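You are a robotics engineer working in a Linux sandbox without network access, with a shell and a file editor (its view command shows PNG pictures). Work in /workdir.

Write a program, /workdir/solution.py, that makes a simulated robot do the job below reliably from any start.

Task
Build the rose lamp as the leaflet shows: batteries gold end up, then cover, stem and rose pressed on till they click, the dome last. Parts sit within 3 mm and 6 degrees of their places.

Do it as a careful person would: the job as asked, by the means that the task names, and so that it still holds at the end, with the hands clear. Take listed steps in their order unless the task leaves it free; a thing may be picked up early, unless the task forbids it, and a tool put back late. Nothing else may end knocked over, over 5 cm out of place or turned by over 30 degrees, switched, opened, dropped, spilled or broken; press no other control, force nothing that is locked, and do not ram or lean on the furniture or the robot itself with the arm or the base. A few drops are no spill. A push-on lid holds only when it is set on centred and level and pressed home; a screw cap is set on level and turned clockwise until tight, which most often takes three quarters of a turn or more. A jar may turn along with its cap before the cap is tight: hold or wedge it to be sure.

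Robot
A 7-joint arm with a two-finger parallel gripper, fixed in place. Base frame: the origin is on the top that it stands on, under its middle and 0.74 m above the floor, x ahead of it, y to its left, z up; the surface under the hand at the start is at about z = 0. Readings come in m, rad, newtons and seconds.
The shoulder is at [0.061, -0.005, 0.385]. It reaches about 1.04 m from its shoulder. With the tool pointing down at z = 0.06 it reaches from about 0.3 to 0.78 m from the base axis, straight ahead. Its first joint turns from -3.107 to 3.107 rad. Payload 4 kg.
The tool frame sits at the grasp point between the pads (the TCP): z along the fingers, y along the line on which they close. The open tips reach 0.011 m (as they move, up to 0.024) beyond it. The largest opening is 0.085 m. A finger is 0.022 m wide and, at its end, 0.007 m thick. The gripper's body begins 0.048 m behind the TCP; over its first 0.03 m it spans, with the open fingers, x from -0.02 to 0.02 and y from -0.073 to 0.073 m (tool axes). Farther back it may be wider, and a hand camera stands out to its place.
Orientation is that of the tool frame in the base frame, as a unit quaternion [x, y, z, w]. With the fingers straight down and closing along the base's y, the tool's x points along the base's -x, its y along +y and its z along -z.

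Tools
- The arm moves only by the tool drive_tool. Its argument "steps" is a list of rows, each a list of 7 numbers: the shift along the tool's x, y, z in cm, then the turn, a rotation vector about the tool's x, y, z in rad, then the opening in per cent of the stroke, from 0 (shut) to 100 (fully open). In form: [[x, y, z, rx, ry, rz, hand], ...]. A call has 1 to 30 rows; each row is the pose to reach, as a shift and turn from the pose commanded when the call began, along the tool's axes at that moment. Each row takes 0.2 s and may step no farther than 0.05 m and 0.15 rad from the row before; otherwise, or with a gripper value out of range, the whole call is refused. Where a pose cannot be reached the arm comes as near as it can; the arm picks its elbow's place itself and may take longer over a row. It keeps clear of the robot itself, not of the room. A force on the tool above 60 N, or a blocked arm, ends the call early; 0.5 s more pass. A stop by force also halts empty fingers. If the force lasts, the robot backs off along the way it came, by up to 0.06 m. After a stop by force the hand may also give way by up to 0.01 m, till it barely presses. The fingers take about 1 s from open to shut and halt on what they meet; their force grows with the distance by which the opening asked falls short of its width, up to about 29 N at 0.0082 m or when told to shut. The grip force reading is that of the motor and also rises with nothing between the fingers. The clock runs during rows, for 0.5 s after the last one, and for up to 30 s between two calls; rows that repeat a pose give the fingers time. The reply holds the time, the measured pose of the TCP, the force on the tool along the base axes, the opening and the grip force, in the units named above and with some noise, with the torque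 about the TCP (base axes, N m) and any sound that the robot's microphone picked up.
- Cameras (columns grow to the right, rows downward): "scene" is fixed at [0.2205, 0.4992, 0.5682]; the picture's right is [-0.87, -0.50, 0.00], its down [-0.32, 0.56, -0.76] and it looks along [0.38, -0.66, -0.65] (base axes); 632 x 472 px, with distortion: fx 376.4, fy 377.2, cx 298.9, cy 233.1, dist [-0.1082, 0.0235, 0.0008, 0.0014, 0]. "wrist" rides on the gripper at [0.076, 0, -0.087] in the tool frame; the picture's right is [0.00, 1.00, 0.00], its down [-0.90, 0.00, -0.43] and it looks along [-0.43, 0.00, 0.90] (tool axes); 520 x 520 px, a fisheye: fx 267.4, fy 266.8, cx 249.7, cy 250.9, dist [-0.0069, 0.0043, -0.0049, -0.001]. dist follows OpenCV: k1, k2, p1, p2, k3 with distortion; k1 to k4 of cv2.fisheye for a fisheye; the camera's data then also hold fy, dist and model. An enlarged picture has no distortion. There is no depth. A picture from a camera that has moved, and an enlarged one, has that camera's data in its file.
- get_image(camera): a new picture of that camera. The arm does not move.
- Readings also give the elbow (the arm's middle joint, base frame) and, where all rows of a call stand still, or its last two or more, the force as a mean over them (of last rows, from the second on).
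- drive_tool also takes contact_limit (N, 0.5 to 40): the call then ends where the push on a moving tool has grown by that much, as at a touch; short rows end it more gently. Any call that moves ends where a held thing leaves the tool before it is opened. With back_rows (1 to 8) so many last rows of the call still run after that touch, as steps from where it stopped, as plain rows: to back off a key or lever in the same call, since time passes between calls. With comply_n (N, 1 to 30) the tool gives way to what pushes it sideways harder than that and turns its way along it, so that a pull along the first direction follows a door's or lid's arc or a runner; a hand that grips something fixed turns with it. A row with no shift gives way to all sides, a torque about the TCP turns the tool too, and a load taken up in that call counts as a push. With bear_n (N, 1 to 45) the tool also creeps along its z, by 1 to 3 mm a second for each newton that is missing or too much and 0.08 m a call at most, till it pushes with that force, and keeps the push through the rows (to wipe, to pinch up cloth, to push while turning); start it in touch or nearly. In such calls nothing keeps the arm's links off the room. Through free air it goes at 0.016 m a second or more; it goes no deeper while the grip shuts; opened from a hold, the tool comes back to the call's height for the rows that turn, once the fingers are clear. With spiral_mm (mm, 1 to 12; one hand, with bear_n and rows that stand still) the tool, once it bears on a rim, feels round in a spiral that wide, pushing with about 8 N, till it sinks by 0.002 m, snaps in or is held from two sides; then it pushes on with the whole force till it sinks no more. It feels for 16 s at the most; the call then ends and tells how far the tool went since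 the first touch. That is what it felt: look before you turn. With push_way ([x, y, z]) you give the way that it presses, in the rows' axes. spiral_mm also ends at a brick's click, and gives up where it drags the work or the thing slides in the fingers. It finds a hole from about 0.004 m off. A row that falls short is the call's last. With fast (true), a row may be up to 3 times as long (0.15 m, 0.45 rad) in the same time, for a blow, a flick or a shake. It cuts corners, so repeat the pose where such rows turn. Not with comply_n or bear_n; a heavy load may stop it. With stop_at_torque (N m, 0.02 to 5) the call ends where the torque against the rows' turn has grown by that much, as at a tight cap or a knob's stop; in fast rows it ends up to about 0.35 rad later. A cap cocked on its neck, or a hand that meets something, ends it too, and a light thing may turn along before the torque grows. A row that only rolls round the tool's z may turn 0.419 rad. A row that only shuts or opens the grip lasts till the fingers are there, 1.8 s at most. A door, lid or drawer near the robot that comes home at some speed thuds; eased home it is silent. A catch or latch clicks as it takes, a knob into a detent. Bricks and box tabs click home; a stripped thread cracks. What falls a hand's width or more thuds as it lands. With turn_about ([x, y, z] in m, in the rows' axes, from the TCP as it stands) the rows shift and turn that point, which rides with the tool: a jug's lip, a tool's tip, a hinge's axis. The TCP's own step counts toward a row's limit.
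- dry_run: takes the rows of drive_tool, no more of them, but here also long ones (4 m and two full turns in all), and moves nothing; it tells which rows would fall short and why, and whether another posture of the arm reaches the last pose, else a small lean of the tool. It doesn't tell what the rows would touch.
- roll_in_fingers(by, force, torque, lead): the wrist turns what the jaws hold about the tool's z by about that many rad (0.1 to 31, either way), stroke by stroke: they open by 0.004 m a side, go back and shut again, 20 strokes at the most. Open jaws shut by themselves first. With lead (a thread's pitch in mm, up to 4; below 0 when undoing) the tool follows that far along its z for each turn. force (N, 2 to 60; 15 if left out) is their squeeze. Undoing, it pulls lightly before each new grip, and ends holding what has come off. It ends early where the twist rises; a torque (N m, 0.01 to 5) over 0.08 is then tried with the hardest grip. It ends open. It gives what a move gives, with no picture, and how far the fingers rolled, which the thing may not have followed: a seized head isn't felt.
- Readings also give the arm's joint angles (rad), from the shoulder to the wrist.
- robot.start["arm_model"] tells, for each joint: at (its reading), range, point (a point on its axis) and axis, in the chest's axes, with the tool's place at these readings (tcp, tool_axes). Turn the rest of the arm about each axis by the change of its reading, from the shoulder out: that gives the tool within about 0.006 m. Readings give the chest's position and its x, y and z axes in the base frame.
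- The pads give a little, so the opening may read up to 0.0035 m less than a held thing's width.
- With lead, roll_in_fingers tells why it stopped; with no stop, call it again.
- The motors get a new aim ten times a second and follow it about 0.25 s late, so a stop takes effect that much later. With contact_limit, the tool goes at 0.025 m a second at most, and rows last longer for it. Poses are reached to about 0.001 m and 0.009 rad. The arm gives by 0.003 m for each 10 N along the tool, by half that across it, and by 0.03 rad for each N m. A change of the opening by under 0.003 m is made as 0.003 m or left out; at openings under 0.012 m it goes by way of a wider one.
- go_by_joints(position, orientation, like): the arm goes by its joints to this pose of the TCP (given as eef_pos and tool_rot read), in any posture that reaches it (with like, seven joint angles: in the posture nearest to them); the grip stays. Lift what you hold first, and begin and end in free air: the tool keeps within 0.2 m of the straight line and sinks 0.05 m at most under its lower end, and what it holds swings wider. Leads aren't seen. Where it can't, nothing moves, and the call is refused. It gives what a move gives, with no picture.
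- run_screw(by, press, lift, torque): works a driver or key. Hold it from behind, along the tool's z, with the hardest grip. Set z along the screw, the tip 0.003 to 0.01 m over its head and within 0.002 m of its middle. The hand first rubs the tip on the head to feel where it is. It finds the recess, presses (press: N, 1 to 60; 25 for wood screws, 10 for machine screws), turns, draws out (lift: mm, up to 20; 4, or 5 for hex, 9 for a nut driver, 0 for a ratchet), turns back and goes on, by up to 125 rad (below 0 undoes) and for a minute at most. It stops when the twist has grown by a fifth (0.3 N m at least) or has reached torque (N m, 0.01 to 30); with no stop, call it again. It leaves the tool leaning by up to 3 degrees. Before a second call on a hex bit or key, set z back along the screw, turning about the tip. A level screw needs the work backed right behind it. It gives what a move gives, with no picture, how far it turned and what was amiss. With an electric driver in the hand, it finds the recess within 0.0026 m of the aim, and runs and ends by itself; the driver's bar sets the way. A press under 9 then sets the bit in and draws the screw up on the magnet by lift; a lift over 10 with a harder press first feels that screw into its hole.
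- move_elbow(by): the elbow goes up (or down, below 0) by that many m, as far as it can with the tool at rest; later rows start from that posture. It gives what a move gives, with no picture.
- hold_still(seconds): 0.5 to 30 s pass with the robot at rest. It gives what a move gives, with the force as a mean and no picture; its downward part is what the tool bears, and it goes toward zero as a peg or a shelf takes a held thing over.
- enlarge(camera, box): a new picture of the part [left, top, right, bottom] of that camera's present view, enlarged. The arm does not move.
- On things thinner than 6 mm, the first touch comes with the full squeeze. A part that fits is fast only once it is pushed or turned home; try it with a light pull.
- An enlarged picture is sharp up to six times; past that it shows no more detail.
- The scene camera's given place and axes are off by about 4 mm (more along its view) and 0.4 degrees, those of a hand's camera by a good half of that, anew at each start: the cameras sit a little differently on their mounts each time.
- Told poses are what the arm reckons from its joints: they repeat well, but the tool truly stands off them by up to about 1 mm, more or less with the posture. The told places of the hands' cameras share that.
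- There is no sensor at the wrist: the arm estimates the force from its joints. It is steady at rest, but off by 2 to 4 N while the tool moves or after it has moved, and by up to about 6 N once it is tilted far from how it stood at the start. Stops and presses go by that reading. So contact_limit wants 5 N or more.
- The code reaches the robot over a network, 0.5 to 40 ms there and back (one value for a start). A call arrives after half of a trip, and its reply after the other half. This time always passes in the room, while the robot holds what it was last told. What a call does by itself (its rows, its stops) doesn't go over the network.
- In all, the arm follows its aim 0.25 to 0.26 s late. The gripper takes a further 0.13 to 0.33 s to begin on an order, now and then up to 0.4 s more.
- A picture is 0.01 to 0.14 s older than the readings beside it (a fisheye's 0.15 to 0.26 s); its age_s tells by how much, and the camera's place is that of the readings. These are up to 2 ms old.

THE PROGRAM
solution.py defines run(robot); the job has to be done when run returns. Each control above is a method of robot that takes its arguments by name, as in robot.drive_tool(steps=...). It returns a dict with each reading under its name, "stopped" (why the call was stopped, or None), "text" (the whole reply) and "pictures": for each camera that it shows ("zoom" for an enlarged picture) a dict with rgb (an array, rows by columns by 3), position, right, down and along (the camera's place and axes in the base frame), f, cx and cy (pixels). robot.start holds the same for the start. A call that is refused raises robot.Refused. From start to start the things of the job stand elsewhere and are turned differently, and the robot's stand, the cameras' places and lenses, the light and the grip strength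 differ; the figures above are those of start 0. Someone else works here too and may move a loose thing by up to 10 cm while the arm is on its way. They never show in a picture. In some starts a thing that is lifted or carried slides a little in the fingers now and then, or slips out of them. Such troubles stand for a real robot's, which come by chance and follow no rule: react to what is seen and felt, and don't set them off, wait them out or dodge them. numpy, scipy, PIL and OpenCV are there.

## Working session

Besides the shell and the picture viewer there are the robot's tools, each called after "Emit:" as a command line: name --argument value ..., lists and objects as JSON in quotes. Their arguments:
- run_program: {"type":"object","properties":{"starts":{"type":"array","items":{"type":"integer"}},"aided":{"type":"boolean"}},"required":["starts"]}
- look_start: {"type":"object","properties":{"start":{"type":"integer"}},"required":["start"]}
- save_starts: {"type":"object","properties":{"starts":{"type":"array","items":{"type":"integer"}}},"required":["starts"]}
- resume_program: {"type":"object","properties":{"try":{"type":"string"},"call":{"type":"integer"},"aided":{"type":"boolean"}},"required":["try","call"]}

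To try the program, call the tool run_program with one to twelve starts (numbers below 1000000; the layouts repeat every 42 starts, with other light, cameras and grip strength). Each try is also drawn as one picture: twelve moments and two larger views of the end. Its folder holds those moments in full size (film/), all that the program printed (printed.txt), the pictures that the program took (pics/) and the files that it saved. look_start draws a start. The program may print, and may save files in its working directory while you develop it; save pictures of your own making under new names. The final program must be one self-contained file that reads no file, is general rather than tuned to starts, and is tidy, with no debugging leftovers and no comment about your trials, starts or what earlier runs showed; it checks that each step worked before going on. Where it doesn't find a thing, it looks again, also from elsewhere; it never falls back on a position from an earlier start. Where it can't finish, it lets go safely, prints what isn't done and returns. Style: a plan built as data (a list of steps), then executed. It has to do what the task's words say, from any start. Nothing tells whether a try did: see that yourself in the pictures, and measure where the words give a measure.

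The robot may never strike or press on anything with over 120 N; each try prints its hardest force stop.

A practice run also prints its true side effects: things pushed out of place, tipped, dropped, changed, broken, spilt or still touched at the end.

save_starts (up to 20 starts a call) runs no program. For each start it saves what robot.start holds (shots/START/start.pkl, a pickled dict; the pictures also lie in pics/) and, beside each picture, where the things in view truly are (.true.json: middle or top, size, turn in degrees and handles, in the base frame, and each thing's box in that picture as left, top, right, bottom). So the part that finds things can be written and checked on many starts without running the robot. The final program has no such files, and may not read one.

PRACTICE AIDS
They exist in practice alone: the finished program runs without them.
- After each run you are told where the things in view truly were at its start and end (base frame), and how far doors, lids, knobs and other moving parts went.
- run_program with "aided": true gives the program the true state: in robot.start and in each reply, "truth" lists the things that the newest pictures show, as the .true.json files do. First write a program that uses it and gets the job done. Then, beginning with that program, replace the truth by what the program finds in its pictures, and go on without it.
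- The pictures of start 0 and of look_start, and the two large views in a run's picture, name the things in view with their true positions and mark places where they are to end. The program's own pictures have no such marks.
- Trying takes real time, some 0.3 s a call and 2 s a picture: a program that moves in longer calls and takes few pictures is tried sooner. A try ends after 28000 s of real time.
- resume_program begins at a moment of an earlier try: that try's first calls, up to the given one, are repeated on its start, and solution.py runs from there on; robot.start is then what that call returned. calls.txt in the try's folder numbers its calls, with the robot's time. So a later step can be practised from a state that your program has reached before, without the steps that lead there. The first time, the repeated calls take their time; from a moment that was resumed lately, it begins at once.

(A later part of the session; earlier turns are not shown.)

```bash
cd /workdir && cat src/d_shape.py src/e_kit.py
```

```text
# ---------------------------------------------------------------- shapes and their outlines

def ring(radius, z, at=(0.0, 0.0)):
    t = np.linspace(0, 2 * np.pi, 48, endpoint=False)
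    return np.column_stack([at[0] + radius * np.cos(t), at[1] + radius * np.sin(t), np.full(len(t), z)])


def barrel(colour, *profile):
    """A convex solid of revolution from its (radius, height) corners, in mm."""
    return colour, np.vstack([ring(r, z) for r, z in profile]) / 1000, 0


def disc(colour, radius, z, facing=1, at=(0.0, 0.0)):
    """A round mark that is seen from above (facing 1) or from below (-1), in mm."""
    return colour, ring(radius, z, at) / 1000, facing


def block(colour, low, high, facing=0):
    return colour, np.array(list(product(*zip(low, high)))) / 1000, facing


def sheet(colour, outline):
    """A flat figure in the y-z plane, from one half of its outline, in mm."""
    yz = np.vstack([outline, np.array(outline)[::-1] * [-1, 1]])
    return colour, np.column_stack([np.zeros(len(yz)), yz]) / 1000, None


class Shape:
    """A thing drawn as coloured patches (colour, points, facing), stacked along its z axis.
    A patch is the hull of its points; one with facing None is a flat polygon."""

    def __init__(self, *patches):
        self.colours = np.array([patch[0] for patch in patches] + [""])
        self.vague = np.array([patch[0] not in COLOURS for patch in patches] + [False])
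        self.facing = [patch[2] for patch in patches]
        self.points = np.vstack([patch[1] for patch in patches])
        self.first = np.cumsum([0] + [len(patch[1]) for patch in patches])
        self.height = np.array([patch[1][:, 2].mean() for patch in patches])

    def draw(self, pixels, eye_height, size):
        """From its points' pixels: a picture of patch numbers (-1 outside) and each patch's border."""
        pixels = np.clip(pixels, -3000, 3000)
        labels = np.full(size[::-1], -1, np.int16)
        borders = []
        for k in np.argsort(-np.abs(self.height - eye_height), kind="stable"):
            if self.facing[k] and self.facing[k] * (eye_height - self.height[k]) <= 0:
                continue
            index = np.arange(self.first[k], self.first[k + 1])
            if self.facing[k] is not None:
                index = index[cv2.convexHull(pixels[index].astype(np.float32), returnPoints=False)[:, 0]]
            cv2.fillPoly(labels, [np.round(pixels[index] * 16).astype(np.int32)], int(k), shift=4)
            borders.append((k, index))
        return labels, borders

    def stamp(self, view, pose, floor=0.0):
        """The part of a picture round the thing, as slices, and the patch numbers there."""
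        points = pose.at(self.points)
        points[:, 2] = np.maximum(points[:, 2], floor)
        pixels, eye = view.pixels(points), view.pose.p
        margin = 2 + 0.005 * view.f[0] / np.linalg.norm(pose.p - eye)
        low = np.clip(pixels.min(axis=0) - margin, 0, view.size - 1).astype(int)
        high = np.clip(pixels.max(axis=0) + margin + 1, low + 1, view.size).astype(int)
        labels, _ = self.draw(pixels - low, (eye - pose.p) @ pose.axis, tuple(high - low))
        return (slice(low[1], high[1]), slice(low[0], high[0])), labels

    def outline(self, view, pose, blockers=(), spacing=5.0):
        """Points on the visible borders between colours: their places on the thing, their outward
        normals in the picture and the colours inside and outside."""
        pixels, eye = np.clip(view.pixels(pose.at(self.points)), -3000, 3000), view.pose.p
        labels, borders = self.draw(pixels, (eye - pose.p) @ pose.axis, tuple(view.size))
        rank = np.full(len(self.colours), -1)
        rank[[k for k, _ in borders]] = np.arange(len(borders))
        rows = []
        for k, i in borders:
            j = np.roll(i, -1)
            edge = pixels[j] - pixels[i]
            length = np.linalg.norm(edge, axis=1)
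            ends = np.cumsum(length)
            marks = np.arange(spacing / 2, ends[-1], spacing)
            side = np.searchsorted(ends, marks)
            rest = ((ends[side] - marks) / length[side])[:, None]
            sense = np.sign(np.sum(pixels[i, 0] * pixels[j, 1] - pixels[j, 0] * pixels[i, 1]))
            rows.append(np.column_stack([self.points[i[side]] * rest + self.points[j[side]] * (1 - rest),
                                         sense * unit(edge[side][:, ::-1] * [1, -1]), np.full(len(side), k)]))
        rows = np.vstack(rows)
        at = view.pixels(pose.at(rows[:, :3]))
        keep = view.shows(at, 6)
        if view.hand or blockers:
            keep &= ~Solids([*view.hand, *blockers]).hide(eye, pose.at(rows[:, :3]))
        local, normal, patch, at = rows[keep, :3], rows[keep, 3:5], rows[keep, 5].astype(int), at[keep]
        inner, outer = (labels[tuple(np.round(at + s * normal).astype(int).T[::-1])] for s in (-2, 2))
        keep = (inner == patch) & (self.colours[outer] != self.colours[patch]) & (rank[outer] < rank[patch])
        return local[keep], normal[keep], self.colours[patch[keep]], self.colours[outer[keep]]


def find_edges(view, at, normal, inside, outside, reach):
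    """Searches along each normal for the border. Gives its offset in pixels and its strength."""
    width = 2 if reach <= 4 else 4
    steps = np.arange(-reach - width - 1, reach + width + 2, dtype=np.float32)
    tangent = normal[:, ::-1] * [1, -1]
    lines = at[:, None] + steps[None, :, None] * normal[:, None]

    def jump(profile):
        total = np.cumsum(profile, axis=1)
        n = len(steps) - 2 * width
        before = total[:, width - 1:width - 1 + n] - total[:, :n] + profile[:, :n]
        return (total[:, 2 * width:] - total[:, width:width + n] - before) / width

    rgb = sum(sample(view.rgb, lines + s * tangent[:, None]).astype(np.float32) for s in (-1.5, 0, 1.5)) / 3
    contrast = np.linalg.norm(jump(rgb), axis=2)
    fits = np.zeros(lines.shape[:2], np.float32)
    for names, sign in ((inside, -1), (outside, 1)):
        for name in set(names) & set(COLOURS):
            fits[names == name] += sign * sample(view.colour(name), lines[names == name])
    offsets = steps[width:-width]
    score = (np.clip(jump(fits), -0.1, 1) + 0.15) * np.sqrt(contrast) * np.exp(-0.4 * (offsets / (reach + 1)) ** 2)
    rows = np.arange(len(at))
    best = 1 + np.argmax(score[:, 1:-1], axis=1)
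    for _ in range(2):
        near = np.clip(best[:, None] + [-1, 0, 1], 1, len(offsets) - 2)
        best = near[rows, np.argmax(contrast[rows[:, None], near], axis=1)]
    left, peak, right = (contrast[rows, best + s] for s in (-1, 0, 1))
    shift = np.clip(0.5 * (left - right) / np.minimum(left - 2 * peak + right, -1e-3), -1, 1)
    strength = soft(peak - 14, 8) * (peak >= np.maximum(left, right)) * soft(score[rows, best] - 1.2, 1.0)
    return offsets[best] + shift, strength


def fit_outline(shape, pose, views, leeway, frame=None, reach=0.006, blockers=(), mount=None):
    """Moves a shape till its outline lies on the edges in the pictures.

    leeway tells how far the given pose may be off: shifts along and turns about the axes of the
    frame. With mount, the wrist camera's correction is fitted too, in place.
    Gives the pose and the share of the outline that lies on an edge."""
    frame = frame or Pose(pose.p)
    scale = np.array([*leeway, *([0.003] * 3 + [0.005] * 3 if mount is not None else [])], float)
    x = np.zeros(len(scale))
    if mount is not None:
        x[6:] = mount / scale[6:]

    def place(x):
        step = x * scale
        if mount is not None:
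            mount[:] = step[6:]
        return frame @ Pose(step[:3], spin(step[3:6])) @ frame.inv() @ pose

    def misses(x):
        now = place(x)
        return np.concatenate([np.sum((view.pixels(now.at(local)) - goal) * normal, axis=1)
                               for view, local, normal, goal in edges])

    for span in [reach / 2 ** k for k in range(6) if reach / 2 ** k > 0.0006] + [0.0005]:
        now, edges, strength, spread = place(x), [], [], []
        for view in views:
            local, normal, inside, outside = shape.outline(view, now, blockers)
            if len(local):
                per_metre = view.f[0] / np.linalg.norm(now.at(local.mean(axis=0)) - view.pose.p)
                pixels = int(np.clip(round(span * per_metre), 3, 60))
                at = view.pixels(now.at(local))
                offset, found = find_edges(view, at, normal, inside, outside, pixels)
                edges.append((view, local, normal, at + normal * offset[:, None]))
                strength += list(found)
                spread += [max(0.7, pixels / 5)] * len(found)
        if len(strength) < 12:
            return now, 0.0
        strength, spread = np.array(strength), np.array(spread)
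        for widen in (3.0, 1.5, 1.0, 1.0):
            miss = misses(x) / spread
            slope = np.column_stack([(misses(x + 1e-3 * e) / spread - miss) / 1e-3 for e in np.eye(len(x))])
            weight = 0.25 * strength / (1 + (miss / widen) ** 2) ** 1.5
            x = x - np.linalg.solve(slope.T @ (slope * weight[:, None]) + np.eye(len(x)), slope.T @ (weight * miss) + x)
    return place(x), float(np.mean((strength > 0.3) & (np.abs(misses(x)) < 1.5)))


# ---------------------------------------------------------------- the kit (shapes in mm, from each part's foot)

FELT, DECK, BOARD_TOP = 0.034, 0.040, 0.018
BOARD = np.array([0.1, 0.145, 0.0])  # half its size
BOARD_SHAPE = Shape(*[(colour, skin((-0.1, 0.1, -0.145, 0.145, z), (-0.1, 0.1, -0.145, 0.145, BOARD_TOP), 0.025), 0)
                      for colour, z in (("plywood", 0.0), ("board", BOARD_TOP))])
WELLS = [0.0175 * level(rad(t)) for t in (90, 210, 330)]
SLOTS = [np.array([x, 0.0, 0.0]) for x in (-0.038, 0.038)]

# colours: those that it is found by; the first of them lies round the height `middle`
# bulk:    blocks (half x, half y, from z, to z) and cylinders (radius, from z, to z) that enclose it
# rests:   each way that it can rest, as the tilt in degrees and the height of its foot
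# socket:  the depth of its hole in the parts board
Kind = namedtuple("Kind", "count shape colours middle bulk rests socket grips")

# The pads close on a `width` and should touch between the heights `span`. Their tips stay within the
# heights `window` and, coming from the side, pass the axis by `depth` at most. `turn` (degrees about
# the axis) is the closing line's; None closes on the two ends.
Grip = namedtuple("Grip", "width span window depth turn", defaults=[0])

KIT = {
    "base": Kind(
        1, Shape(barrel("brown", (62, 0), (63, 3), (63, 10), (58, 25.5)), barrel("brown", (47.5, 25.5), (47.5, 34)),
                 disc("green", 47.5, 34), barrel("hole", (26.2, 34), (26.2, 40)), disc("grey", 26.2, 40),
                 *[disc("hole", 7.4, 40.01, 1, 1000 * well[:2]) for well in WELLS],
                 *[block("hole", (1000 * x - 1.6, -5, 34.01), (1000 * x + 1.6, 5, 34.01), 1) for x, _, _ in SLOTS]),
        ("green", "brown"), 34, [(63, 0, 27), (47.5, 27, 34), (26.2, 34, 40)], [(0, 0)], None, []),
    "dome": Kind(
        1, Shape(barrel("brass", (52, 0), (52, 4)), disc("glass", 49.5, 4), barrel("gold", (5.9, 121), (4.5, 130)),
                 barrel("gold", (8, 130), (10, 132), (10, 141), (8, 143))),
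        ("gold",), 134, [(52, 0, 100), (42, 100, 115), (25, 115, 121), (10, 121, 143)], [(0, 0)], None,
        [Grip(20, (131, 142), (125, 200), 20)]),
    "cover": Kind(
        1, Shape(barrel("green", (29.3, 0), (29.3, 26.8), (27.7, 30.6), (24.8, 34), (14, 36.3)), disc("gold", 5.4, 36.4)),
        ("green", "gold"), 18, [(30, 0, 37)], [(0, 0), (90, 30), (180, 37)], None,
        [Grip(60, (8, 28), (10, 30), 20)]),
    "rose": Kind(
        1, Shape(barrel("green", (9, 0), (9, 11)), disc("hole", 2.7, -0.01, -1),
                 barrel("red", (9, 11), (14.5, 13.5), (19.5, 19.5), (21.8, 30), (11, 37), (3, 38))),
        ("red", "green"), 26, [(9, 0, 11), (21.5, 11, 40)], [(0, 0), (59, 7.7), (83, 17.5), (128, 35), (180, 40)], None,
        [Grip(43, (22, 34), (17, 38), 18)]),
    "leaf": Kind(
        2, Shape(sheet("green", [(7.2, 22.8), (10.3, 26.6), (14.2, 31.8), (17.3, 37.8), (19.4, 44.3), (20.1, 50.8),
                                 (19.5, 57.8), (17.7, 64.6), (13.6, 72), (6.8, 67.1), (2.4, 61.3), (0, 57.1)]),
                 block("green", (-2, -7, 12), (2, 7, 26)), block("green", (-1.3, -4.6, 0), (1.3, 4.6, 12))),
        ("green",), 43, [(2, 7, 0, 26), (3, 20, 26, 62), (3, 17, 62, 72)], [(90, 2)], 12,
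        [Grip(2, (52, 62), (52, 200), 20, 90), Grip(40, (44, 56), (25, 200), 1.7)]),
    "battery": Kind(
        3, Shape(barrel("navy", (6.5, 0), (7, 0.6), (7, 33)), barrel("gold", (7, 33), (7, 48.6)),
                 disc("shine", 6.95, 48.6), barrel("steel", (2.6, 49), (2.6, 50.4))),
        ("gold", "navy"), 41, [(7, 0, 50.5)], [(0, 0), (90, 7), (180, 50.5)], 14,
        [Grip(14, (37, 49), (37, 200), 5.5), Grip(14, (12, 44), (12, 48), 5.5), Grip(50.5, None, None, 5.5, None)]),
    "stem": Kind(
        1, Shape(barrel("steel", (2.3, 0), (2.9, 0.8), (2.9, 11)), barrel("green", (6, 11), (6, 31), (5.5, 33)),
                 barrel("white", (2.5, 33), (2.5, 42.6), (1.5, 43.8))),
        ("green",), 22, [(3, 0, 11), (6, 11, 33), (2.5, 33, 44)], [(90, 6)], 11,
        [Grip(12, (16, 32), (17, 200), 4.5), Grip(12, (14, 32), (13.5, 200), 4.5), Grip(12, (14, 32), (13.5, 200), 2.5),
         Grip(44, None, None, 4.5, None)]),
}


class Thing:
    """A part of the kit, its pose and the height of what it rests on."""

    def __init__(self, name, pose, floor=0.0):
        self.name, self.kind, self.pose, self.floor = name, KIT[name], pose, floor
        self.seat = None  # its pose on the base, once it is fitted
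        self.views = []  # the close pictures that its pose was measured in
        self.misses = 0  # how often it was reached for in vain

    @property
    def middle(self):
        return self.pose.at([0, 0, self.kind.middle / 1000])

    @property
    def length(self):
        return self.kind.bulk[-1][-1] / 1000

    @property
    def centre(self):
        return self.pose.at([0, 0, self.length / 2])

    @property
    def radius(self):
        """That of a ball round its centre that holds it."""
        return np.hypot(self.length / 2, max(max(block[:-2]) for block in self.kind.bulk) / 1000)

    def blocks(self):
        for *half, low, high in self.kind.bulk:
            yield (np.array([-half[0], -half[-1], low]) / 1000, np.array([half[0], half[-1], high]) / 1000,
                   len(half) == 1)

    def solids(self):
        return [solid(self.pose, *block) for block in self.blocks()]

    def points(self):
        """Points on its bulk, in its own axes."""
        return np.vstack([skin((-x, x, -y, y, low[2]), (-x, x, -y, y, z), 0.012, rounded)
                          for low, (x, y, z), rounded in self.blocks()])
```

```bash
cd /workdir && cat src/f_find.py src/g_room.py src/h_plan.py
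```

```text
# ---------------------------------------------------------------- finding things

CELL = 0.005
GRID = np.stack(np.meshgrid(np.arange(-0.2, 1.15, CELL), np.arange(-1.0, 1.0, CELL), [0.0]), -1)[:, :, 0]


def map_of(views, colour, height=0.0):
    """A colour as seen from straight above, for what lies at this height."""
    total, count = np.zeros((2, *GRID.shape[:2]), np.float32)
    for view in views:
        pixels = view.pixels(GRID + height * UP)
        seen = view.shows(pixels) * sample(view.clear().astype(np.float32), pixels)
        total += seen * sample(view.colour(colour), pixels)
        count += seen
    return total / np.maximum(count, 1)


def match_plate(image, fields, turn):
    """Where a pattern of rectangles (weight, x from, x to, y from, y to) fits a map best, and how well."""
    reach = int(np.hypot(*np.abs(np.array(fields)[:, 1:].reshape(-1, 2, 2)).max(axis=(0, 2))) / CELL) + 1
    offsets = CELL * np.stack(np.meshgrid(*[np.arange(-reach, reach + 1)] * 2, [0]), -1)[:, :, 0]

    def best_at(yaw):
        x, y, _ = np.moveaxis(offsets @ rot_z(yaw), -1, 0)
        pattern = sum(w * soft(np.minimum(x - x0, x1 - x), CELL / 2) * soft(np.minimum(y - y0, y1 - y), CELL / 2)
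                      for w, x0, x1, y0, y1 in fields)
        score = cv2.filter2D(image, -1, pattern / pattern.clip(0).sum(), borderType=cv2.BORDER_CONSTANT)
        cell = np.unravel_index(score.argmax(), score.shape)
        return score[cell], yaw, cell

    _, yaw, _ = max(map(best_at, np.arange(0, turn, rad(6))))
    score, yaw, cell = max(map(best_at, yaw + rad(np.arange(-4, 5))))
    return Pose(GRID[cell], rot_z(yaw)), score


def find_board(views):
    x, y, _ = BOARD
    fields = [(2, -x, x, -y, y), (-1, -x - 0.03, x + 0.03, -y - 0.03, y + 0.03)]
    return match_plate(map_of(views, "board", BOARD_TOP), fields, np.pi)


def find_table(views):
    """The cells of the grid that show the bare table."""
    _, labels, stats, _ = cv2.connectedComponentsWithStats((map_of(views, "table") > 0.5).astype(np.uint8))
    return (labels == 1 + np.argmax([*stats[1:, cv2.CC_STAT_AREA], 0])).astype(np.uint8)


def find_leaflet(views, table):
    """The middle of the leaflet's lower edge, with y pointing to its back."""
    within = np.zeros_like(table)
    if table.any():
        cv2.fillConvexPoly(within, cv2.convexHull(cv2.findNonZero(table)), 1)
    fields = [(2, -0.21, 0.21, 0, 0.04), (-1, -0.25, 0.25, -0.03, 0.04)]
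    image = cv2.erode(within, np.ones((5, 5))) * map_of(views, "paper") - table
    return match_plate(image / 2, fields, 2 * np.pi)


class Search:
    """Looks for parts in some pictures, leaving out what the known things account for."""

    def __init__(self, room, views, known):
        self.room, self.views, self.known = room, views, list(known)
        self.masks = {}

    def free(self, view, colour):
        if (view, colour) not in self.masks:
            taken = np.zeros(view.rgb.shape[:2], np.uint8)
            for thing in self.known:
                if colour in thing.kind.colours and (thing.middle - view.pose.p) @ view.pose.axis > 0.03:
                    window, labels = thing.kind.shape.stamp(view, thing.pose, thing.floor)
                    width = 1 + 2 * int(1 + 0.002 * view.f[0] / np.linalg.norm(thing.middle - view.pose.p))
                    mine = (thing.kind.shape.colours == colour)[labels].astype(np.uint8)
                    taken[window] |= cv2.dilate(mine, np.ones((width, width), np.uint8))
            self.masks[view, colour] = view.clear() & (taken == 0)
        return self.masks[view, colour]

    def agreement(self, thing, view):
        """How well the colours in a picture agree with a thing, from 0 to 1; None where it can't tell."""
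        if not view.shows(view.pixels(thing.middle), 8):
            return None
        shape = thing.kind.shape
        window, labels = shape.stamp(view, thing.pose, thing.floor)
        both = either = shown = drawn = 0
        for colour in thing.kind.colours:
            mine = (shape.colours == colour)[labels]
            free = self.free(view, colour)[window] & ~shape.vague[labels]
            seen = view.colour(colour)[window] * free
            area, overlap = np.count_nonzero(mine & free), seen[mine].sum()
            both, either = both + overlap, either + area + seen.sum() - overlap
            shown, drawn = shown + area, drawn + np.count_nonzero(mine)
        return both / either if shown > max(10, 0.4 * drawn) else None

    def likeness(self, thing):
        """The agreement over all pictures, leaving out the worst few: there it may be hidden."""
        scores = sorted(s for s in (self.agreement(thing, view) for view in self.views) if s is not None)
        scores = scores[len(scores) // 3:]
        return sum(scores) / max(len(scores), min(2, len(self.views)))

    def blobs(self, view, kind):
        """The middles of the patches in a picture that have the colour and about the size of a kind."""
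        colour = kind.colours[0]
        mask = ((view.colour(colour) > 0.4) & self.free(view, colour)).astype(np.uint8)
        _, _, stats, centres = cv2.connectedComponentsWithStats(mask)
        spots = view.ground(centres[1:], kind.middle / 1000)
        size = np.sqrt(stats[1:, cv2.CC_STAT_AREA]) * np.linalg.norm(spots - view.pose.p, axis=1) / view.f[0]
        return centres[1:][(size > max(0.005, 0.6e-3 * kind.bulk[-1][0])) & (size < 0.11) & (stats[1:, -1] > 12)]

    def guesses(self, name, view, pixel):
        """For each way that a part may rest under a pixel: the part, turned in the ways that differ."""
        kind = KIT[name]
        for floor in (0.0, BOARD_TOP, FELT, DECK):
            rests = list(kind.rests)
            if floor == BOARD_TOP and kind.socket:
                rests.append((0, -kind.socket))
            for tilt, foot in rests:
                R = rot_y(rad(tilt))
                spot = view.ground(pixel, floor + (foot + kind.middle * R[2, 2]) / 1000)
                if self.room.may_rest(spot, floor):
                    yaws = np.arange(12) * np.pi / 6 if tilt % 180 else [0] if name != "leaf" else np.arange(8) * np.pi / 8
                    turned = [rot_z(yaw) @ R for yaw in yaws]
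                    yield [Thing(name, Pose(spot - R[:, 2] * kind.middle / 1000, R), floor) for R in turned]

    def polish(self, thing):
        """Shifts and turns a guess for as long as it gets more likely."""
        best = self.likeness(thing)
        turns = thing.name == "leaf" or abs(thing.pose.axis[2]) < 0.95
        moves = [(0.002, 0, 0), (0, 0.002, 0), (0, 0, 0.16)][:3 if turns else 2]
        for scale, move, sign in product((1, 1, 0.5), moves, (1, -1)):
            x, y, yaw = scale * sign * np.array(move)
            for _ in range(4):
                about = Pose(thing.middle)
                other = Thing(thing.name, about @ Pose([x, y, 0], rot_z(yaw)) @ about.inv() @ thing.pose, thing.floor)
                score = self.likeness(other)
                if score <= best:
                    break
                best, thing = score, other
        return best, thing

    def candidates(self, name, near=None, radius=0.03):
        """The likely places of a kind, best first, each with its likeness."""
        found, tried = [], set()
        for view in self.views:
            for pixel in self.blobs(view, KIT[name]):
                for turned in self.guesses(name, view, pixel):
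                    spot = turned[0].middle
                    cell = (*np.round(spot / [0.004, 0.004, 0.001]), round(turned[0].pose.axis[2], 1))
                    if cell in tried or (near is not None and np.linalg.norm((spot - near)[:2]) > radius):
                        continue
                    score, k = max((self.agreement(thing, view) or 0, k) for k, thing in enumerate(turned))
                    if score > 0.15:
                        tried.add(cell)
                        found.append((self.likeness(turned[k]), turned[k]))
        chosen = []
        for score, thing in sorted(found, key=lambda pair: -pair[0]):
            if score > 0.12 and len(chosen) < 4 + 2 * KIT[name].count and not any(
                    np.all(np.abs(thing.middle - other.middle) < [0.01, 0.01, 0.001])
                    and abs(thing.pose.axis[2] - other.pose.axis[2]) < 0.2 for other in chosen):
                chosen.append(thing)
        return sorted(map(self.polish, chosen), key=lambda pair: -pair[0])

    def accept(self, thing):
        self.known.append(thing)
        self.masks = {key: mask for key, mask in self.masks.items() if key[1] not in thing.kind.colours}


# ---------------------------------------------------------------- the room and the ways through it

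class Room:
    """What is known to stand where."""

    def __init__(self, chain):
        self.chain = chain
        self.board = self.leaflet = self.table = None
        self.things = []
        self.held = self.grasp = None

    @property
    def base(self):
        return next((thing for thing in self.things if thing.name == "base"), None)

    def loose(self, name):
        return [thing for thing in self.things if thing.name == name and thing.seat is None]

    def fitted(self):
        return [thing for thing in self.things if thing.seat is not None]

    def missing(self, name):
        return KIT[name].count - sum(thing.name == name for thing in self.things)

    def set_base(self, pose):
        self.base.pose = pose
        for thing in self.fitted():
            thing.pose = pose @ thing.seat

    def fixtures(self):
        """The table, the robot's stand, the board, and the leaflet with the wall and the shelf behind it."""
        stand = Pose(self.chain.shoulder * [1, 1, 0])
        solids = [solid(ORIGIN, (-3, -3, -1), (3, 3, 0)), solid(stand, (-0.14, -0.14, 0), (0.14, 0.14, 0.05), True),
                  solid(stand, (-0.07, -0.07, 0), (0.07, 0.07, 0.45), True),
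                  solid(self.board, -BOARD, BOARD + BOARD_TOP * UP)]
        if self.leaflet:
            slope = self.leaflet @ Pose([0, 0, 0], spin([rad(55), 0, 0]))
            solids += [solid(slope, (-0.235, -0.01, -0.3), (0.235, 0.335, 0.004)),
                       solid(self.leaflet, (-3, 0.18, -1), (3, 2, 2)), solid(self.leaflet, (-3, -0.02, 0.7), (3, 2, 2))]
        return solids

    def solids(self, *without):
        standing = [thing for thing in self.things if thing not in (self.held, *without)]
        return self.fixtures() + [s for thing in standing for s in thing.solids()]

    def screens(self, thing):
        """The solids that may hide a thing."""
        return self.solids(thing, *[other for other in self.things if other.name == "dome"])[3:]

    def load(self):
        """Points on what is held, in the tool's axes."""
        return self.grasp.tool.inv().at(self.held.points()) if self.held else None

    def may_rest(self, spot, floor):
        """Whether there is something of this height under a spot."""
        if np.hypot(spot[0], spot[1]) > 1.05:
            return False
        if self.leaflet:
            x, y, _ = self.leaflet.inv().at(spot)
            if y > (0.002 if abs(x) < 0.23 else 0.19):
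                return False
        if floor in (FELT, DECK):
            away = np.linalg.norm((spot - self.base.pose.p)[:2]) if self.base else 1.0
            return away < 0.028 if floor == DECK else 0.024 < away < 0.055
        beyond = np.max(np.abs(self.board.inv().at(spot)[:2]) - BOARD[:2])
        return (beyond < 0) == (floor == BOARD_TOP)

    def clearance(self, obstacles, tool, opening, load=None):
        """The room to spare round the hand and the forearm, and round a load given as points in the tool's axes."""
        if self.chain.joints(tool) is None:
            return -1.0
        points, needs = hand_points(round(opening, 3))
        gaps = [obstacles.gap(tool.at(points)) - needs, obstacles.gap(self.chain.forearm(tool)) - 0.06]
        return float(np.concatenate(gaps + ([] if load is None else [obstacles.gap(tool.at(load))])).min())

    def ascent(self, pose, height, stride=0.02):
        """Poses that lead up to a height, drawn toward the arm's base where its reach runs out."""
        path = [pose]
        for step in line(pose, pose.raised(height - pose.p[2]), stride) if height > pose.p[2] else []:
            pose = pose.raised(step.p[2] - pose.p[2])
            while self.chain.stretch(pose) > 0.986:
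                pose = pose.moved(0.002 * level(self.chain.inward(pose.p)))
            path.append(pose)
        return path

    def hop(self, start, end, opening, lowest):
        """Poses that lead up, across at the lowest height that is clear, and down again."""
        obstacles, load = Solids(self.solids()), self.load()
        for height in np.arange(max(lowest, min(start.p[2], end.p[2])), 0.4, 0.015):
            up, down = self.ascent(start, height), self.ascent(end, height)[::-1]
            across = self.chain.arc(up[-1], down[0])
            if across and all(self.clearance(obstacles, pose, opening, load) > 0.012 for pose in up[1:][-1:] + across[::-1]):
                return (up[1:] + up[-1:] if up[1:] else []) + across + down + down[1:][-1:]
        return None

    def route(self, start, end, opening, lowest=0.0):
        """A clear way in one hop or else in two, by a place nearer to the arm's base. None where there is none."""
        path = self.hop(start, end, opening, lowest)
        across = not path and self.chain.arc(start, end)
        for pull, share, height in product((0.0, 0.08, 0.16, 0.24), (0.5, 0.2, 0.8), (0.22, 0.3)) if across else []:
            on_way = across[int(share * len(across))]
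            via = on_way.raised(height - on_way.p[2]).moved(pull * level(self.chain.inward(on_way.p)))
            if self.chain.ease(via) > 0.1 and self.clearance(Solids(self.solids()), via, opening, self.load()) > 0.02:
                first = self.hop(start, via, opening, lowest)
                second = first and self.hop(via, end, opening, lowest)
                if second:
                    return first + second
        return path

    def viewpoints(self, point, distances, here, opening, sights=(), thing=None):
        """Tool poses from which the camera sees a point, the best first: near, and aslant, and from
        another side than the earlier sights, and not along a leaf's edge."""
        inward, now = self.chain.inward(point), self.chain.joints(here)
        obstacles, screens, load = Solids(self.solids()), Solids(self.screens(thing)), self.load()
        options = []
        for distance, lean, turn in product(distances, (0, 0.35, 0.7, -0.35), np.arange(-2.4, 2.5, 0.4)):
            R = rot_z(inward) @ rot_y(lean) @ aim(turn)
            tool = Pose(point - distance * R[:, 2], R)
            ease = self.chain.ease(tool)
            if ease > 0.25:
                eye = tool.at(CAMERA.p)
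                sight = unit(point - eye)
                cost = (8 * distance + 0.5 * abs(lean) + max(0, 0.5 - ease) + 2 * max(0, 0.4 - angle_between(sight, -UP))
                        + 3 * sum(max(0, 0.75 - angle_between(sight, other)) for other in sights)
                        + (0 if now is None else 0.1 * np.abs(self.chain.joints(tool) - now).sum())
                        + 2 * screens.hide(eye, point[None] + 0.004 * UP)[0])
                if thing and thing.name == "leaf":
                    cost += 4 * max(0, 0.5 - abs(sight @ thing.pose.R[:, 0]))
                options.append((cost, len(options), tool))
        return (tool for _, _, tool in sorted(options) if self.clearance(obstacles, tool, opening, load) > 0.015)

    def table_spots(self, apart):
        """Spots all over the table, as far as the arm reaches."""
        inside = cv2.distanceTransform(self.table, cv2.DIST_L2, 3) * CELL > 0.05
        away = np.linalg.norm((GRID - self.chain.shoulder)[..., :2], axis=2)
        spots = spread(GRID[::4, ::4][(inside & (away > 0.3) & (away < 0.8))[::4, ::4]], apart)
        return sorted(spots, key=lambda spot: wrap(self.chain.inward(spot) + np.pi))

    def free_spots(self, thing):
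        """Places on the bare table, easy to reach and with room round them, the handiest first."""
        inside = cv2.distanceTransform(self.table, cv2.DIST_L2, 3) * CELL
        spots, inside = GRID[::6, ::6].reshape(-1, 3), inside[::6, ::6].ravel()
        room = np.minimum(Solids(self.solids(thing)[1:]).gap(spots + 0.01 * UP), inside)
        cost = (4 * np.abs(np.linalg.norm((spots - self.chain.shoulder)[:, :2], axis=1) - 0.52)
                + np.linalg.norm(spots - thing.centre, axis=1) + 12 * np.maximum(0, 0.09 - room))
        return spread([spots[k] for k in np.argsort(cost) if room[k] > thing.radius + 0.015][:80], 0.08)[:4]


# ---------------------------------------------------------------- choosing grasps

Grasp = namedtuple("Grasp", "tool width cost")  # the tool's pose in the part's axes
Stance = namedtuple("Stance", "cost tool opening")  # the tool's pose in the room, and how far the fingers may open
Move = namedtuple("Move", "cost grasp stance end")  # with the stance that comes next, and the part's pose at the end
HOP = 0.04  # the hand comes down on a stance, and leaves it, from this height


@lru_cache(maxsize=None)
def grasps_of(name):
    """All the ways to hold a kind of part."""
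    grasps = []
    for grip in KIT[name].grips:
        width, depth = grip.width / 1000, grip.depth / 1000
        if grip.turn is None:
            for share, aside, side in product((1, 0.5), (0, 0.005, -0.005), (1, -1)):
                R = np.column_stack([[0, side, 0], [0, 0, side], [1, 0, 0]])
                place = [share * depth - tip_reach(width), aside, width / 2]
                grasps.append(Grasp(Pose(place, R), width, 1.8 - 0.4 * share + 20 * abs(aside)))
            continue
        span, window = np.array(grip.span) / 1000, np.array(grip.window) / 1000
        for pitch in rad(np.arange(-170, 181, 10)):
            R = aim(0, pitch)
            tip = span.mean() * UP + 0.009 * R[:, 2]
            rise, side = PAD * abs(np.sin(pitch)), np.sign(pitch)
            tip[2] = np.clip(tip[2], window[0] + rise, max(window[0] + rise, window[1] - rise))
            if abs(np.sin(pitch)) > 0.49:
                tip[0] = side * min(side * tip[0], depth - PAD * abs(np.cos(pitch)))
            x, _, z = ((np.linspace(*span, 40)[:, None] * UP - tip) @ R).T
            touch = np.mean((np.abs(x) < PAD) & (z < 0) & (z > -0.036)) * np.ptp(span)
            if touch > min(0.006, 1.5 * depth):
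                tool = Pose([0, 0, 0], rot_z(rad(grip.turn))) @ Pose(tip - tip_reach(width) * R[:, 2], R)
                grasps.append(Grasp(tool, width, 0.002 / min(touch, 0.012) + 0.3 * max(0, 4.5 - grip.depth)))
    return grasps


@lru_cache(maxsize=None)
def turns_about_z(count):
    return np.array([rot_z(2 * np.pi * k / count) for k in range(count)])


class Planner:
    """Finds the grasp and the arm's stances to move one part from a pose to another.
    It may reckon without another part, and with some slack where the fingers could brush past things."""

    def __init__(self, room, thing, without=None, slack=0.0):
        self.room, self.thing, self.slack = room, thing, slack
        self.obstacles = Solids(room.solids(thing, without))
        self.reachable, self.best = {}, {}

    def options(self, grasp, pose):
        """The tool poses within reach that have this grasp on the part, each with a cost, cheapest first."""
        if (grasp, pose) not in self.reachable:
            if self.thing.name == "leaf":
                turns = turns_about_z(2)
            else:
                count = 24 if abs(pose.axis[2]) > 0.9 else 72
                turns = rot_z(np.arctan2(pose.R[2, 1], pose.R[2, 0])) @ turns_about_z(count)
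            turned = pose.R @ turns
            _, roll, down = (turned[:, 2] @ grasp.tool.R).T
            options = []
            for k in np.flatnonzero((np.abs(roll) < 0.3) & (down < 0.02)):
                tool = Pose(pose.p, turned[k]) @ grasp.tool
                ease = self.room.chain.ease(tool)
                if ease > 0.1:
                    lean = angle_between(tool.axis, -UP)
                    options.append((lean ** 2 + 2 * abs(roll[k]) + 2 * max(0, 0.3 - ease) + 0.15 * max(0, 1 - ease), tool))
            self.reachable[grasp, pose] = sorted(options, key=lambda option: option[0])
        return self.reachable[grasp, pose]

    def stance(self, grasp, pose):
        """The best of the options that keeps clear of all else, or None."""
        if (grasp, pose) not in self.best:
            best = None
            for cost, tool in self.options(grasp, pose):
                if best and cost >= best.cost:
                    break
                if self.room.clearance(self.obstacles, tool, grasp.width) < -self.slack:
                    continue
                for spare, worry in ((0.016, 0.0), (0.007, 0.3)):
                    gap = min(self.room.clearance(self.obstacles, tool.raised(height), grasp.width + spare)
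                              for height in (0.003, 0.02, HOP))
                    total = cost + worry + 1.5 * max(0, 1 - gap / 0.0045)
                    if gap > 0.001 - self.slack and (best is None or total < best.cost):
                        best = Stance(total, tool, grasp.width + spare)
                    if gap > 0.004:
                        break
            self.best[grasp, pose] = best
        return self.best[grasp, pose]

    def move(self, start, end, limit=np.inf):
        """The cheapest move between two poses of the part (from None: as it is held) that costs less than the limit."""
        grasps, poses = (grasps_of(self.thing.name), [start, end]) if start else ([self.room.grasp], [end])
        bounds = [(grasp.cost + sum(self.options(grasp, pose)[0][0] for pose in poses), grasp)
                  for grasp in grasps if all(self.options(grasp, pose) for pose in poses)]
        best = None
        for bound, grasp in sorted(bounds, key=lambda pair: pair[0]):
            if bound < limit and all(self.stance(grasp, pose) for pose in poses):
                stances = [self.stance(grasp, pose) for pose in poses]
                cost = grasp.cost + sum(stance.cost for stance in stances)
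                if cost < limit:
                    limit, best = cost, Move(cost, grasp, stances[0], end)
        return best

    def resting_poses(self):
        """Poses in which the part may be put down on the free table."""
        poses = []
        for spot, (tilt, foot) in product(self.room.free_spots(self.thing), self.thing.kind.rests):
            for yaw in np.arange(12) * np.pi / 6 if tilt % 180 else [0]:
                R = rot_z(yaw) @ rot_y(rad(tilt))
                poses.append(Pose(spot + foot / 1000 * UP - R[:, 2] * [1, 1, 0] * self.thing.length / 2, R))
        return poses

    def next_move(self, seat):
        """Straight to the seat or, where there is none or that is too awkward, to a handy pose on the table."""
        start = None if self.thing is self.room.held else self.thing.pose
        best = seat and self.move(start, seat)
        limit = best.cost - 0.7 if best else np.inf
        if limit < 1.8:
            return best
        for rest in self.resting_poses():
            first = self.move(start, rest, limit)
            if first:
                second = seat and self.move(rest, seat, limit - first.cost)
                total = first.cost + (second.cost if second else 20 + 5 * angle_between(rest.axis, UP))
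                if total < limit:
                    best, limit = first, total
        return best
```

```bash
cd /workdir && cat src/i_scout.py
```

```text
# ---------------------------------------------------------------- looking round

HIGH = 0.19  # at this height the empty hand passes over every part, wherever that stands
NARROW = 0.016  # fingers that are open this far hide little
Fit = namedtuple("Fit", "score likeness pose floor")


class Scout:
    """Takes the hand through the room and keeps what is known of the room true."""

    def __init__(self, robot):
        self.arm = Arm(robot)
        self.eye = Eye(self.arm)
        self.room = Room(self.arm.chain)
        self.calibrated = False

    def travel(self, goal, path=None):
        arm = self.arm
        path = path or self.room.route(arm.pose, goal, arm.opening)
        if path is None:
            raise Trouble("no clear way leads there")
        arm.follow(path)
        if arm.raise_elbow() or np.linalg.norm(arm.pose.p - goal.p) > 0.002:
            arm.go(goal)
        if np.linalg.norm(arm.pose.p - goal.p) > 0.005 or angle_between(arm.pose.R[0], goal.R[0]) > 0.05:
            raise Trouble("the arm did not get there")

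    def visit(self, point, distances, sights=(), thing=None, lowest=0.0):
        """Goes to where the camera sees a point. Gives the line of sight, or None where there is no such place."""
        arm = self.arm
        for tool, _ in zip(self.room.viewpoints(point, distances, arm.pose, arm.opening, sights, thing), range(8)):
            path = self.room.route(arm.pose, tool, arm.opening, lowest)
            if path:
                self.travel(tool, path)
                return unit(point - tool.at(CAMERA.p))
        return None

    def masked(self, view):
        """A picture in which what is held counts as part of the hand, unless it is of glass."""
        room = self.room
        if room.held and room.held.name != "dome":
            room.held.pose = self.arm.pose @ room.grasp.tool.inv()
            view.hand += room.held.solids()
        return view

    def overviews(self, spots):
        """Whole pictures from high over some spots."""
        views = []
        for spot in spots:
            if self.visit(spot * [1, 1, 0], (0.22, 0.27, 0.32), lowest=HIGH) is not None:
                views.append(self.masked(self.eye.whole()))
        return views

    def close_views(self, thing, point, radius, count=2):
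        """Enlarged pictures of the place round a point, from different sides."""
        views, sights = [], []
        for k in range(count):
            distances = (0.19, 0.24) if k == 2 else (0.075, 0.1, 0.13, 0.17, 0.22, 0.3)
            far = np.linalg.norm((self.arm.pose.p - point)[:2]) > 0.15
            sight = self.visit(point, distances, sights, thing, HIGH * far)
            if sight is not None:
                sights.append(sight)
                views.append(self.masked(self.eye.zoom(point, radius)))
        if not views:
            raise Trouble("the %s can't be seen from anywhere" % thing.name)
        return views

    def find_fixtures(self):
        """Finds the table, the board and the leaflet, keeping above the leaflet and below the shelf."""
        arm, room, chain = self.arm, self.room, self.arm.chain
        pictures = arm.robot.start["pictures"]
        board, score = find_board([View(pictures["scene"]), self.eye.view(pictures["wrist"])])
        bearing = chain.inward(board.p if score > 0.5 else arm.pose.p) + np.pi
        arm.asked = NARROW
        views = []
        for reach, turns in ((0.5, (-0.25, 0.0, 0.25)), (0.38, (0.8, 0.4, -0.4, -0.8))):
            for turn in turns:
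                spot = chain.shoulder * [1, 1, 0] + reach * level(bearing + turn) + 0.29 * UP
                station = Pose(spot, aim(chain.inward(spot) - 1.2 * np.sign(turn)))
                arm.follow(chain.arc(arm.pose, station, arm.q) + [station])
                arm.raise_elbow()
                views.append(self.eye.whole())
            room.table = find_table(views)
            (room.board, score), (room.leaflet, other) = find_board(views), find_leaflet(views, room.table)
            if min(score, other) > 0.55:
                self.place_board(views)
                return views
        raise Trouble("the parts board and the leaflet are not to be seen")

    def place_board(self, views):
        room = self.room
        blockers = [s for thing in room.things if thing is not room.held for s in thing.solids()]
        for again in (False, True):
            pose, score = find_board(views) if again else (room.board, 1.0)
            pose, share = fit_outline(BOARD_SHAPE, pose, views, [0.005, 0.005, 1e-5, 1e-5, 1e-5, 0.03], blockers=blockers)
            if score > 0.55 and share > 0.4:
                room.board = pose
                return

    def search(self, views, thing=None):
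        return Search(self.room, views, [other for other in self.room.things if other not in (thing, self.room.held)])

    def refit(self, thing, views, reach=0.005, mount=None, propped=False):
        """Corrects the pose of a resting thing by its outline. Gives the share of the outline that is seen.
        Its height and its tilt stay as they are, unless it may be propped on something."""
        turns = thing.name in ("base", "leaf") or abs(thing.pose.axis[2]) < 0.95
        yaw = (0.03 if thing.name == "base" else 0.15) if turns else 1e-4
        leeway = [0.004, 0.004, 0.004, 0.15, 0.15, yaw] if propped else [0.004, 0.004, 1e-5, 1e-4, 1e-4, yaw]
        pose, share = fit_outline(thing.kind.shape, thing.pose, views, leeway, Pose(thing.centre), reach,
                                  self.room.screens(thing), mount)
        if thing.name == "base":
            self.room.set_base(pose)
        thing.pose = pose
        return share

    def locate(self, thing, views):
        """Gives a thing the pose, of those near its own, that suits the pictures best in colours and outline.
        Tells how well the colours agree."""
        search = self.search(views, thing)
        options = [search.polish(thing)] + search.candidates(thing.name, thing.middle, thing.radius + 0.03)
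        options.sort(key=lambda pair: -pair[0])

        def try_out(pose, floor, propped=False):
            thing.pose, thing.floor = pose, floor
            share = self.refit(thing, views, 0.008 if thing.name == "base" else 0.005, propped=propped)
            likeness = search.likeness(thing)
            return Fit(likeness + share, likeness, thing.pose, floor)

        starts = [(other.pose, other.floor) for score, other in options[:5] if score >= 0.6 * options[0][0]]
        best = max((try_out(*start) for start in starts), key=lambda fit: fit.score)
        if thing.name not in ("base", "dome"):
            free = try_out(best.pose, best.floor, True)
            differs = angle_between(free.pose.axis, best.pose.axis) > 0.12 or abs((free.pose.p - best.pose.p)[2]) > 0.003
            if differs and free.score > best.score + 0.1:
                best = free
        thing.pose, thing.floor = best.pose, best.floor
        return best.likeness

    def turn_base(self, views):
        """Finds how the base is turned, by its empty wells and slots and by what stands in the others."""
        room, search = self.room, Search(self.room, views, [])
        fitted = room.fitted()
        covered = any(thing.name == "cover" for thing in fitted)
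        holes = [well + DECK * UP for well in WELLS if not covered] + [slot + FELT * UP for slot in SLOTS]
        holes = [hole for hole in holes if all(np.linalg.norm((hole - thing.seat.p)[:2]) > 0.005 for thing in fitted)]
        shown = [thing for thing in fitted if thing.name == "leaf" or (thing.name == "battery" and not covered)]

        def score(yaw):
            pose = Pose(room.base.pose.p, rot_z(yaw))
            dark = sum(sample(view.colour("hole"), view.pixels(pose.at(holes))[None]).sum() for view in views) if holes else 0
            return dark / len(views) + sum(search.likeness(Thing(thing.name, pose @ thing.seat)) for thing in shown)

        yaws = rad(np.arange(0, 360, 2))
        scores = np.array([score(yaw) for yaw in yaws])
        scores = sum(np.roll(scores, k) for k in (-2, -1, 0, 1, 2))
        room.set_base(Pose(room.base.pose.p, rot_z(yaws[scores.argmax()])))

    def turn_stem(self, stem, views):
        """Puts a lying stem the right way round: its light is paler than its plug."""
        ends = [stem.pose.at(np.linspace(*span, 8)[:, None] * UP) for span in ((0.003, 0.009), (0.035, 0.041))]
        plug, light = (np.mean([np.median(sample(view.rgb, view.pixels(end)[None])) for view in views]) for end in ends)
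        if plug > light:
            stem.pose = stem.pose @ Pose(stem.length * UP, rot_y(np.pi))

    def measure(self, thing):
        """Looks closely at a thing and corrects its pose. One that isn't there is forgotten."""
        first = thing.name == "base" and not self.calibrated
        before, fresh = thing.pose, not thing.views
        for _ in range(3):
            aimed = thing.centre
            thing.views = views = self.close_views(thing, aimed, thing.radius + 0.015, 4 if first else 2 + min(thing.misses, 2))
            likeness = self.locate(thing, views)
            if likeness < 0.25:
                break
            if np.linalg.norm(thing.centre - aimed) > 0.012:
                continue
            if thing.name == "base":
                self.room.set_base(Pose(thing.pose.p, before.R))
                if fresh or np.linalg.norm(thing.pose.p - before.p) > 0.003:
                    self.turn_base(views)
            if self.refit(thing, views, mount=self.eye.mount if first else None) < 0.12 or likeness < 0.35:
                break
            self.calibrated |= first
            if thing.name == "stem" and abs(thing.pose.axis[2]) < 0.7:
                self.turn_stem(thing, views)
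            return True
        self.room.things.remove(thing)
        return False

    def is_there(self, thing, view):
        """Whether a close picture shows a thing where it is thought to be, as far as it can tell."""
        search = self.search([view], thing)
        score, found = search.polish(thing)
        near = np.linalg.norm(found.middle - thing.middle) < 0.005
        return search.agreement(thing, view) is None or (score > 0.25 and near)

    def find_missing(self, views):
        """Adds the parts that the pictures show and the room lacks, and looks closely at the doubtful ones."""
        room, search, doubtful = self.room, self.search(views), []
        for name in KIT:
            for score, thing in search.candidates(name) if room.missing(name) else []:
                apart = all(Solids(other.solids()).gap(thing.middle[None])[0] > 0.004
                            for other in room.things if other.seat is None and other is not room.held)
                if score > 0.28 and apart and room.missing(name):
                    room.things.append(thing)
                    search.accept(thing)
                    if score < 0.45 or name == "base" or len(views) == 1:
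                        doubtful.append(thing)
        for thing in doubtful:
            self.measure(thing)

    def take_stock(self, views=()):
        """Checks that the board and every part are where they were, and looks for whatever isn't."""
        room = self.room
        resting = [thing for thing in room.things if thing.seat is None and thing is not room.held]
        if resting:
            views = self.overviews(spread([room.board.p] + [thing.centre for thing in resting], 0.2))
            self.place_board(views)
        for thing in resting:
            search = self.search(views, thing)
            if max((search.agreement(thing, view) or 0 for view in views), default=0) < 0.3:
                self.measure(thing)
        corners = room.board.at([[x * BOARD[0], y * BOARD[1], 0] for x, y in ((1, 1), (1, -1), (-1, -1), (-1, 1))])
        for spots in (corners, None, room.table_spots(0.25), None, room.table_spots(0.15)):
            if not any(map(room.missing, KIT)):
                break
            views = [*views, *self.overviews([] if spots is None else spots)][-16:]
            self.find_missing([self.eye.scene()] if spots is None else views)
```

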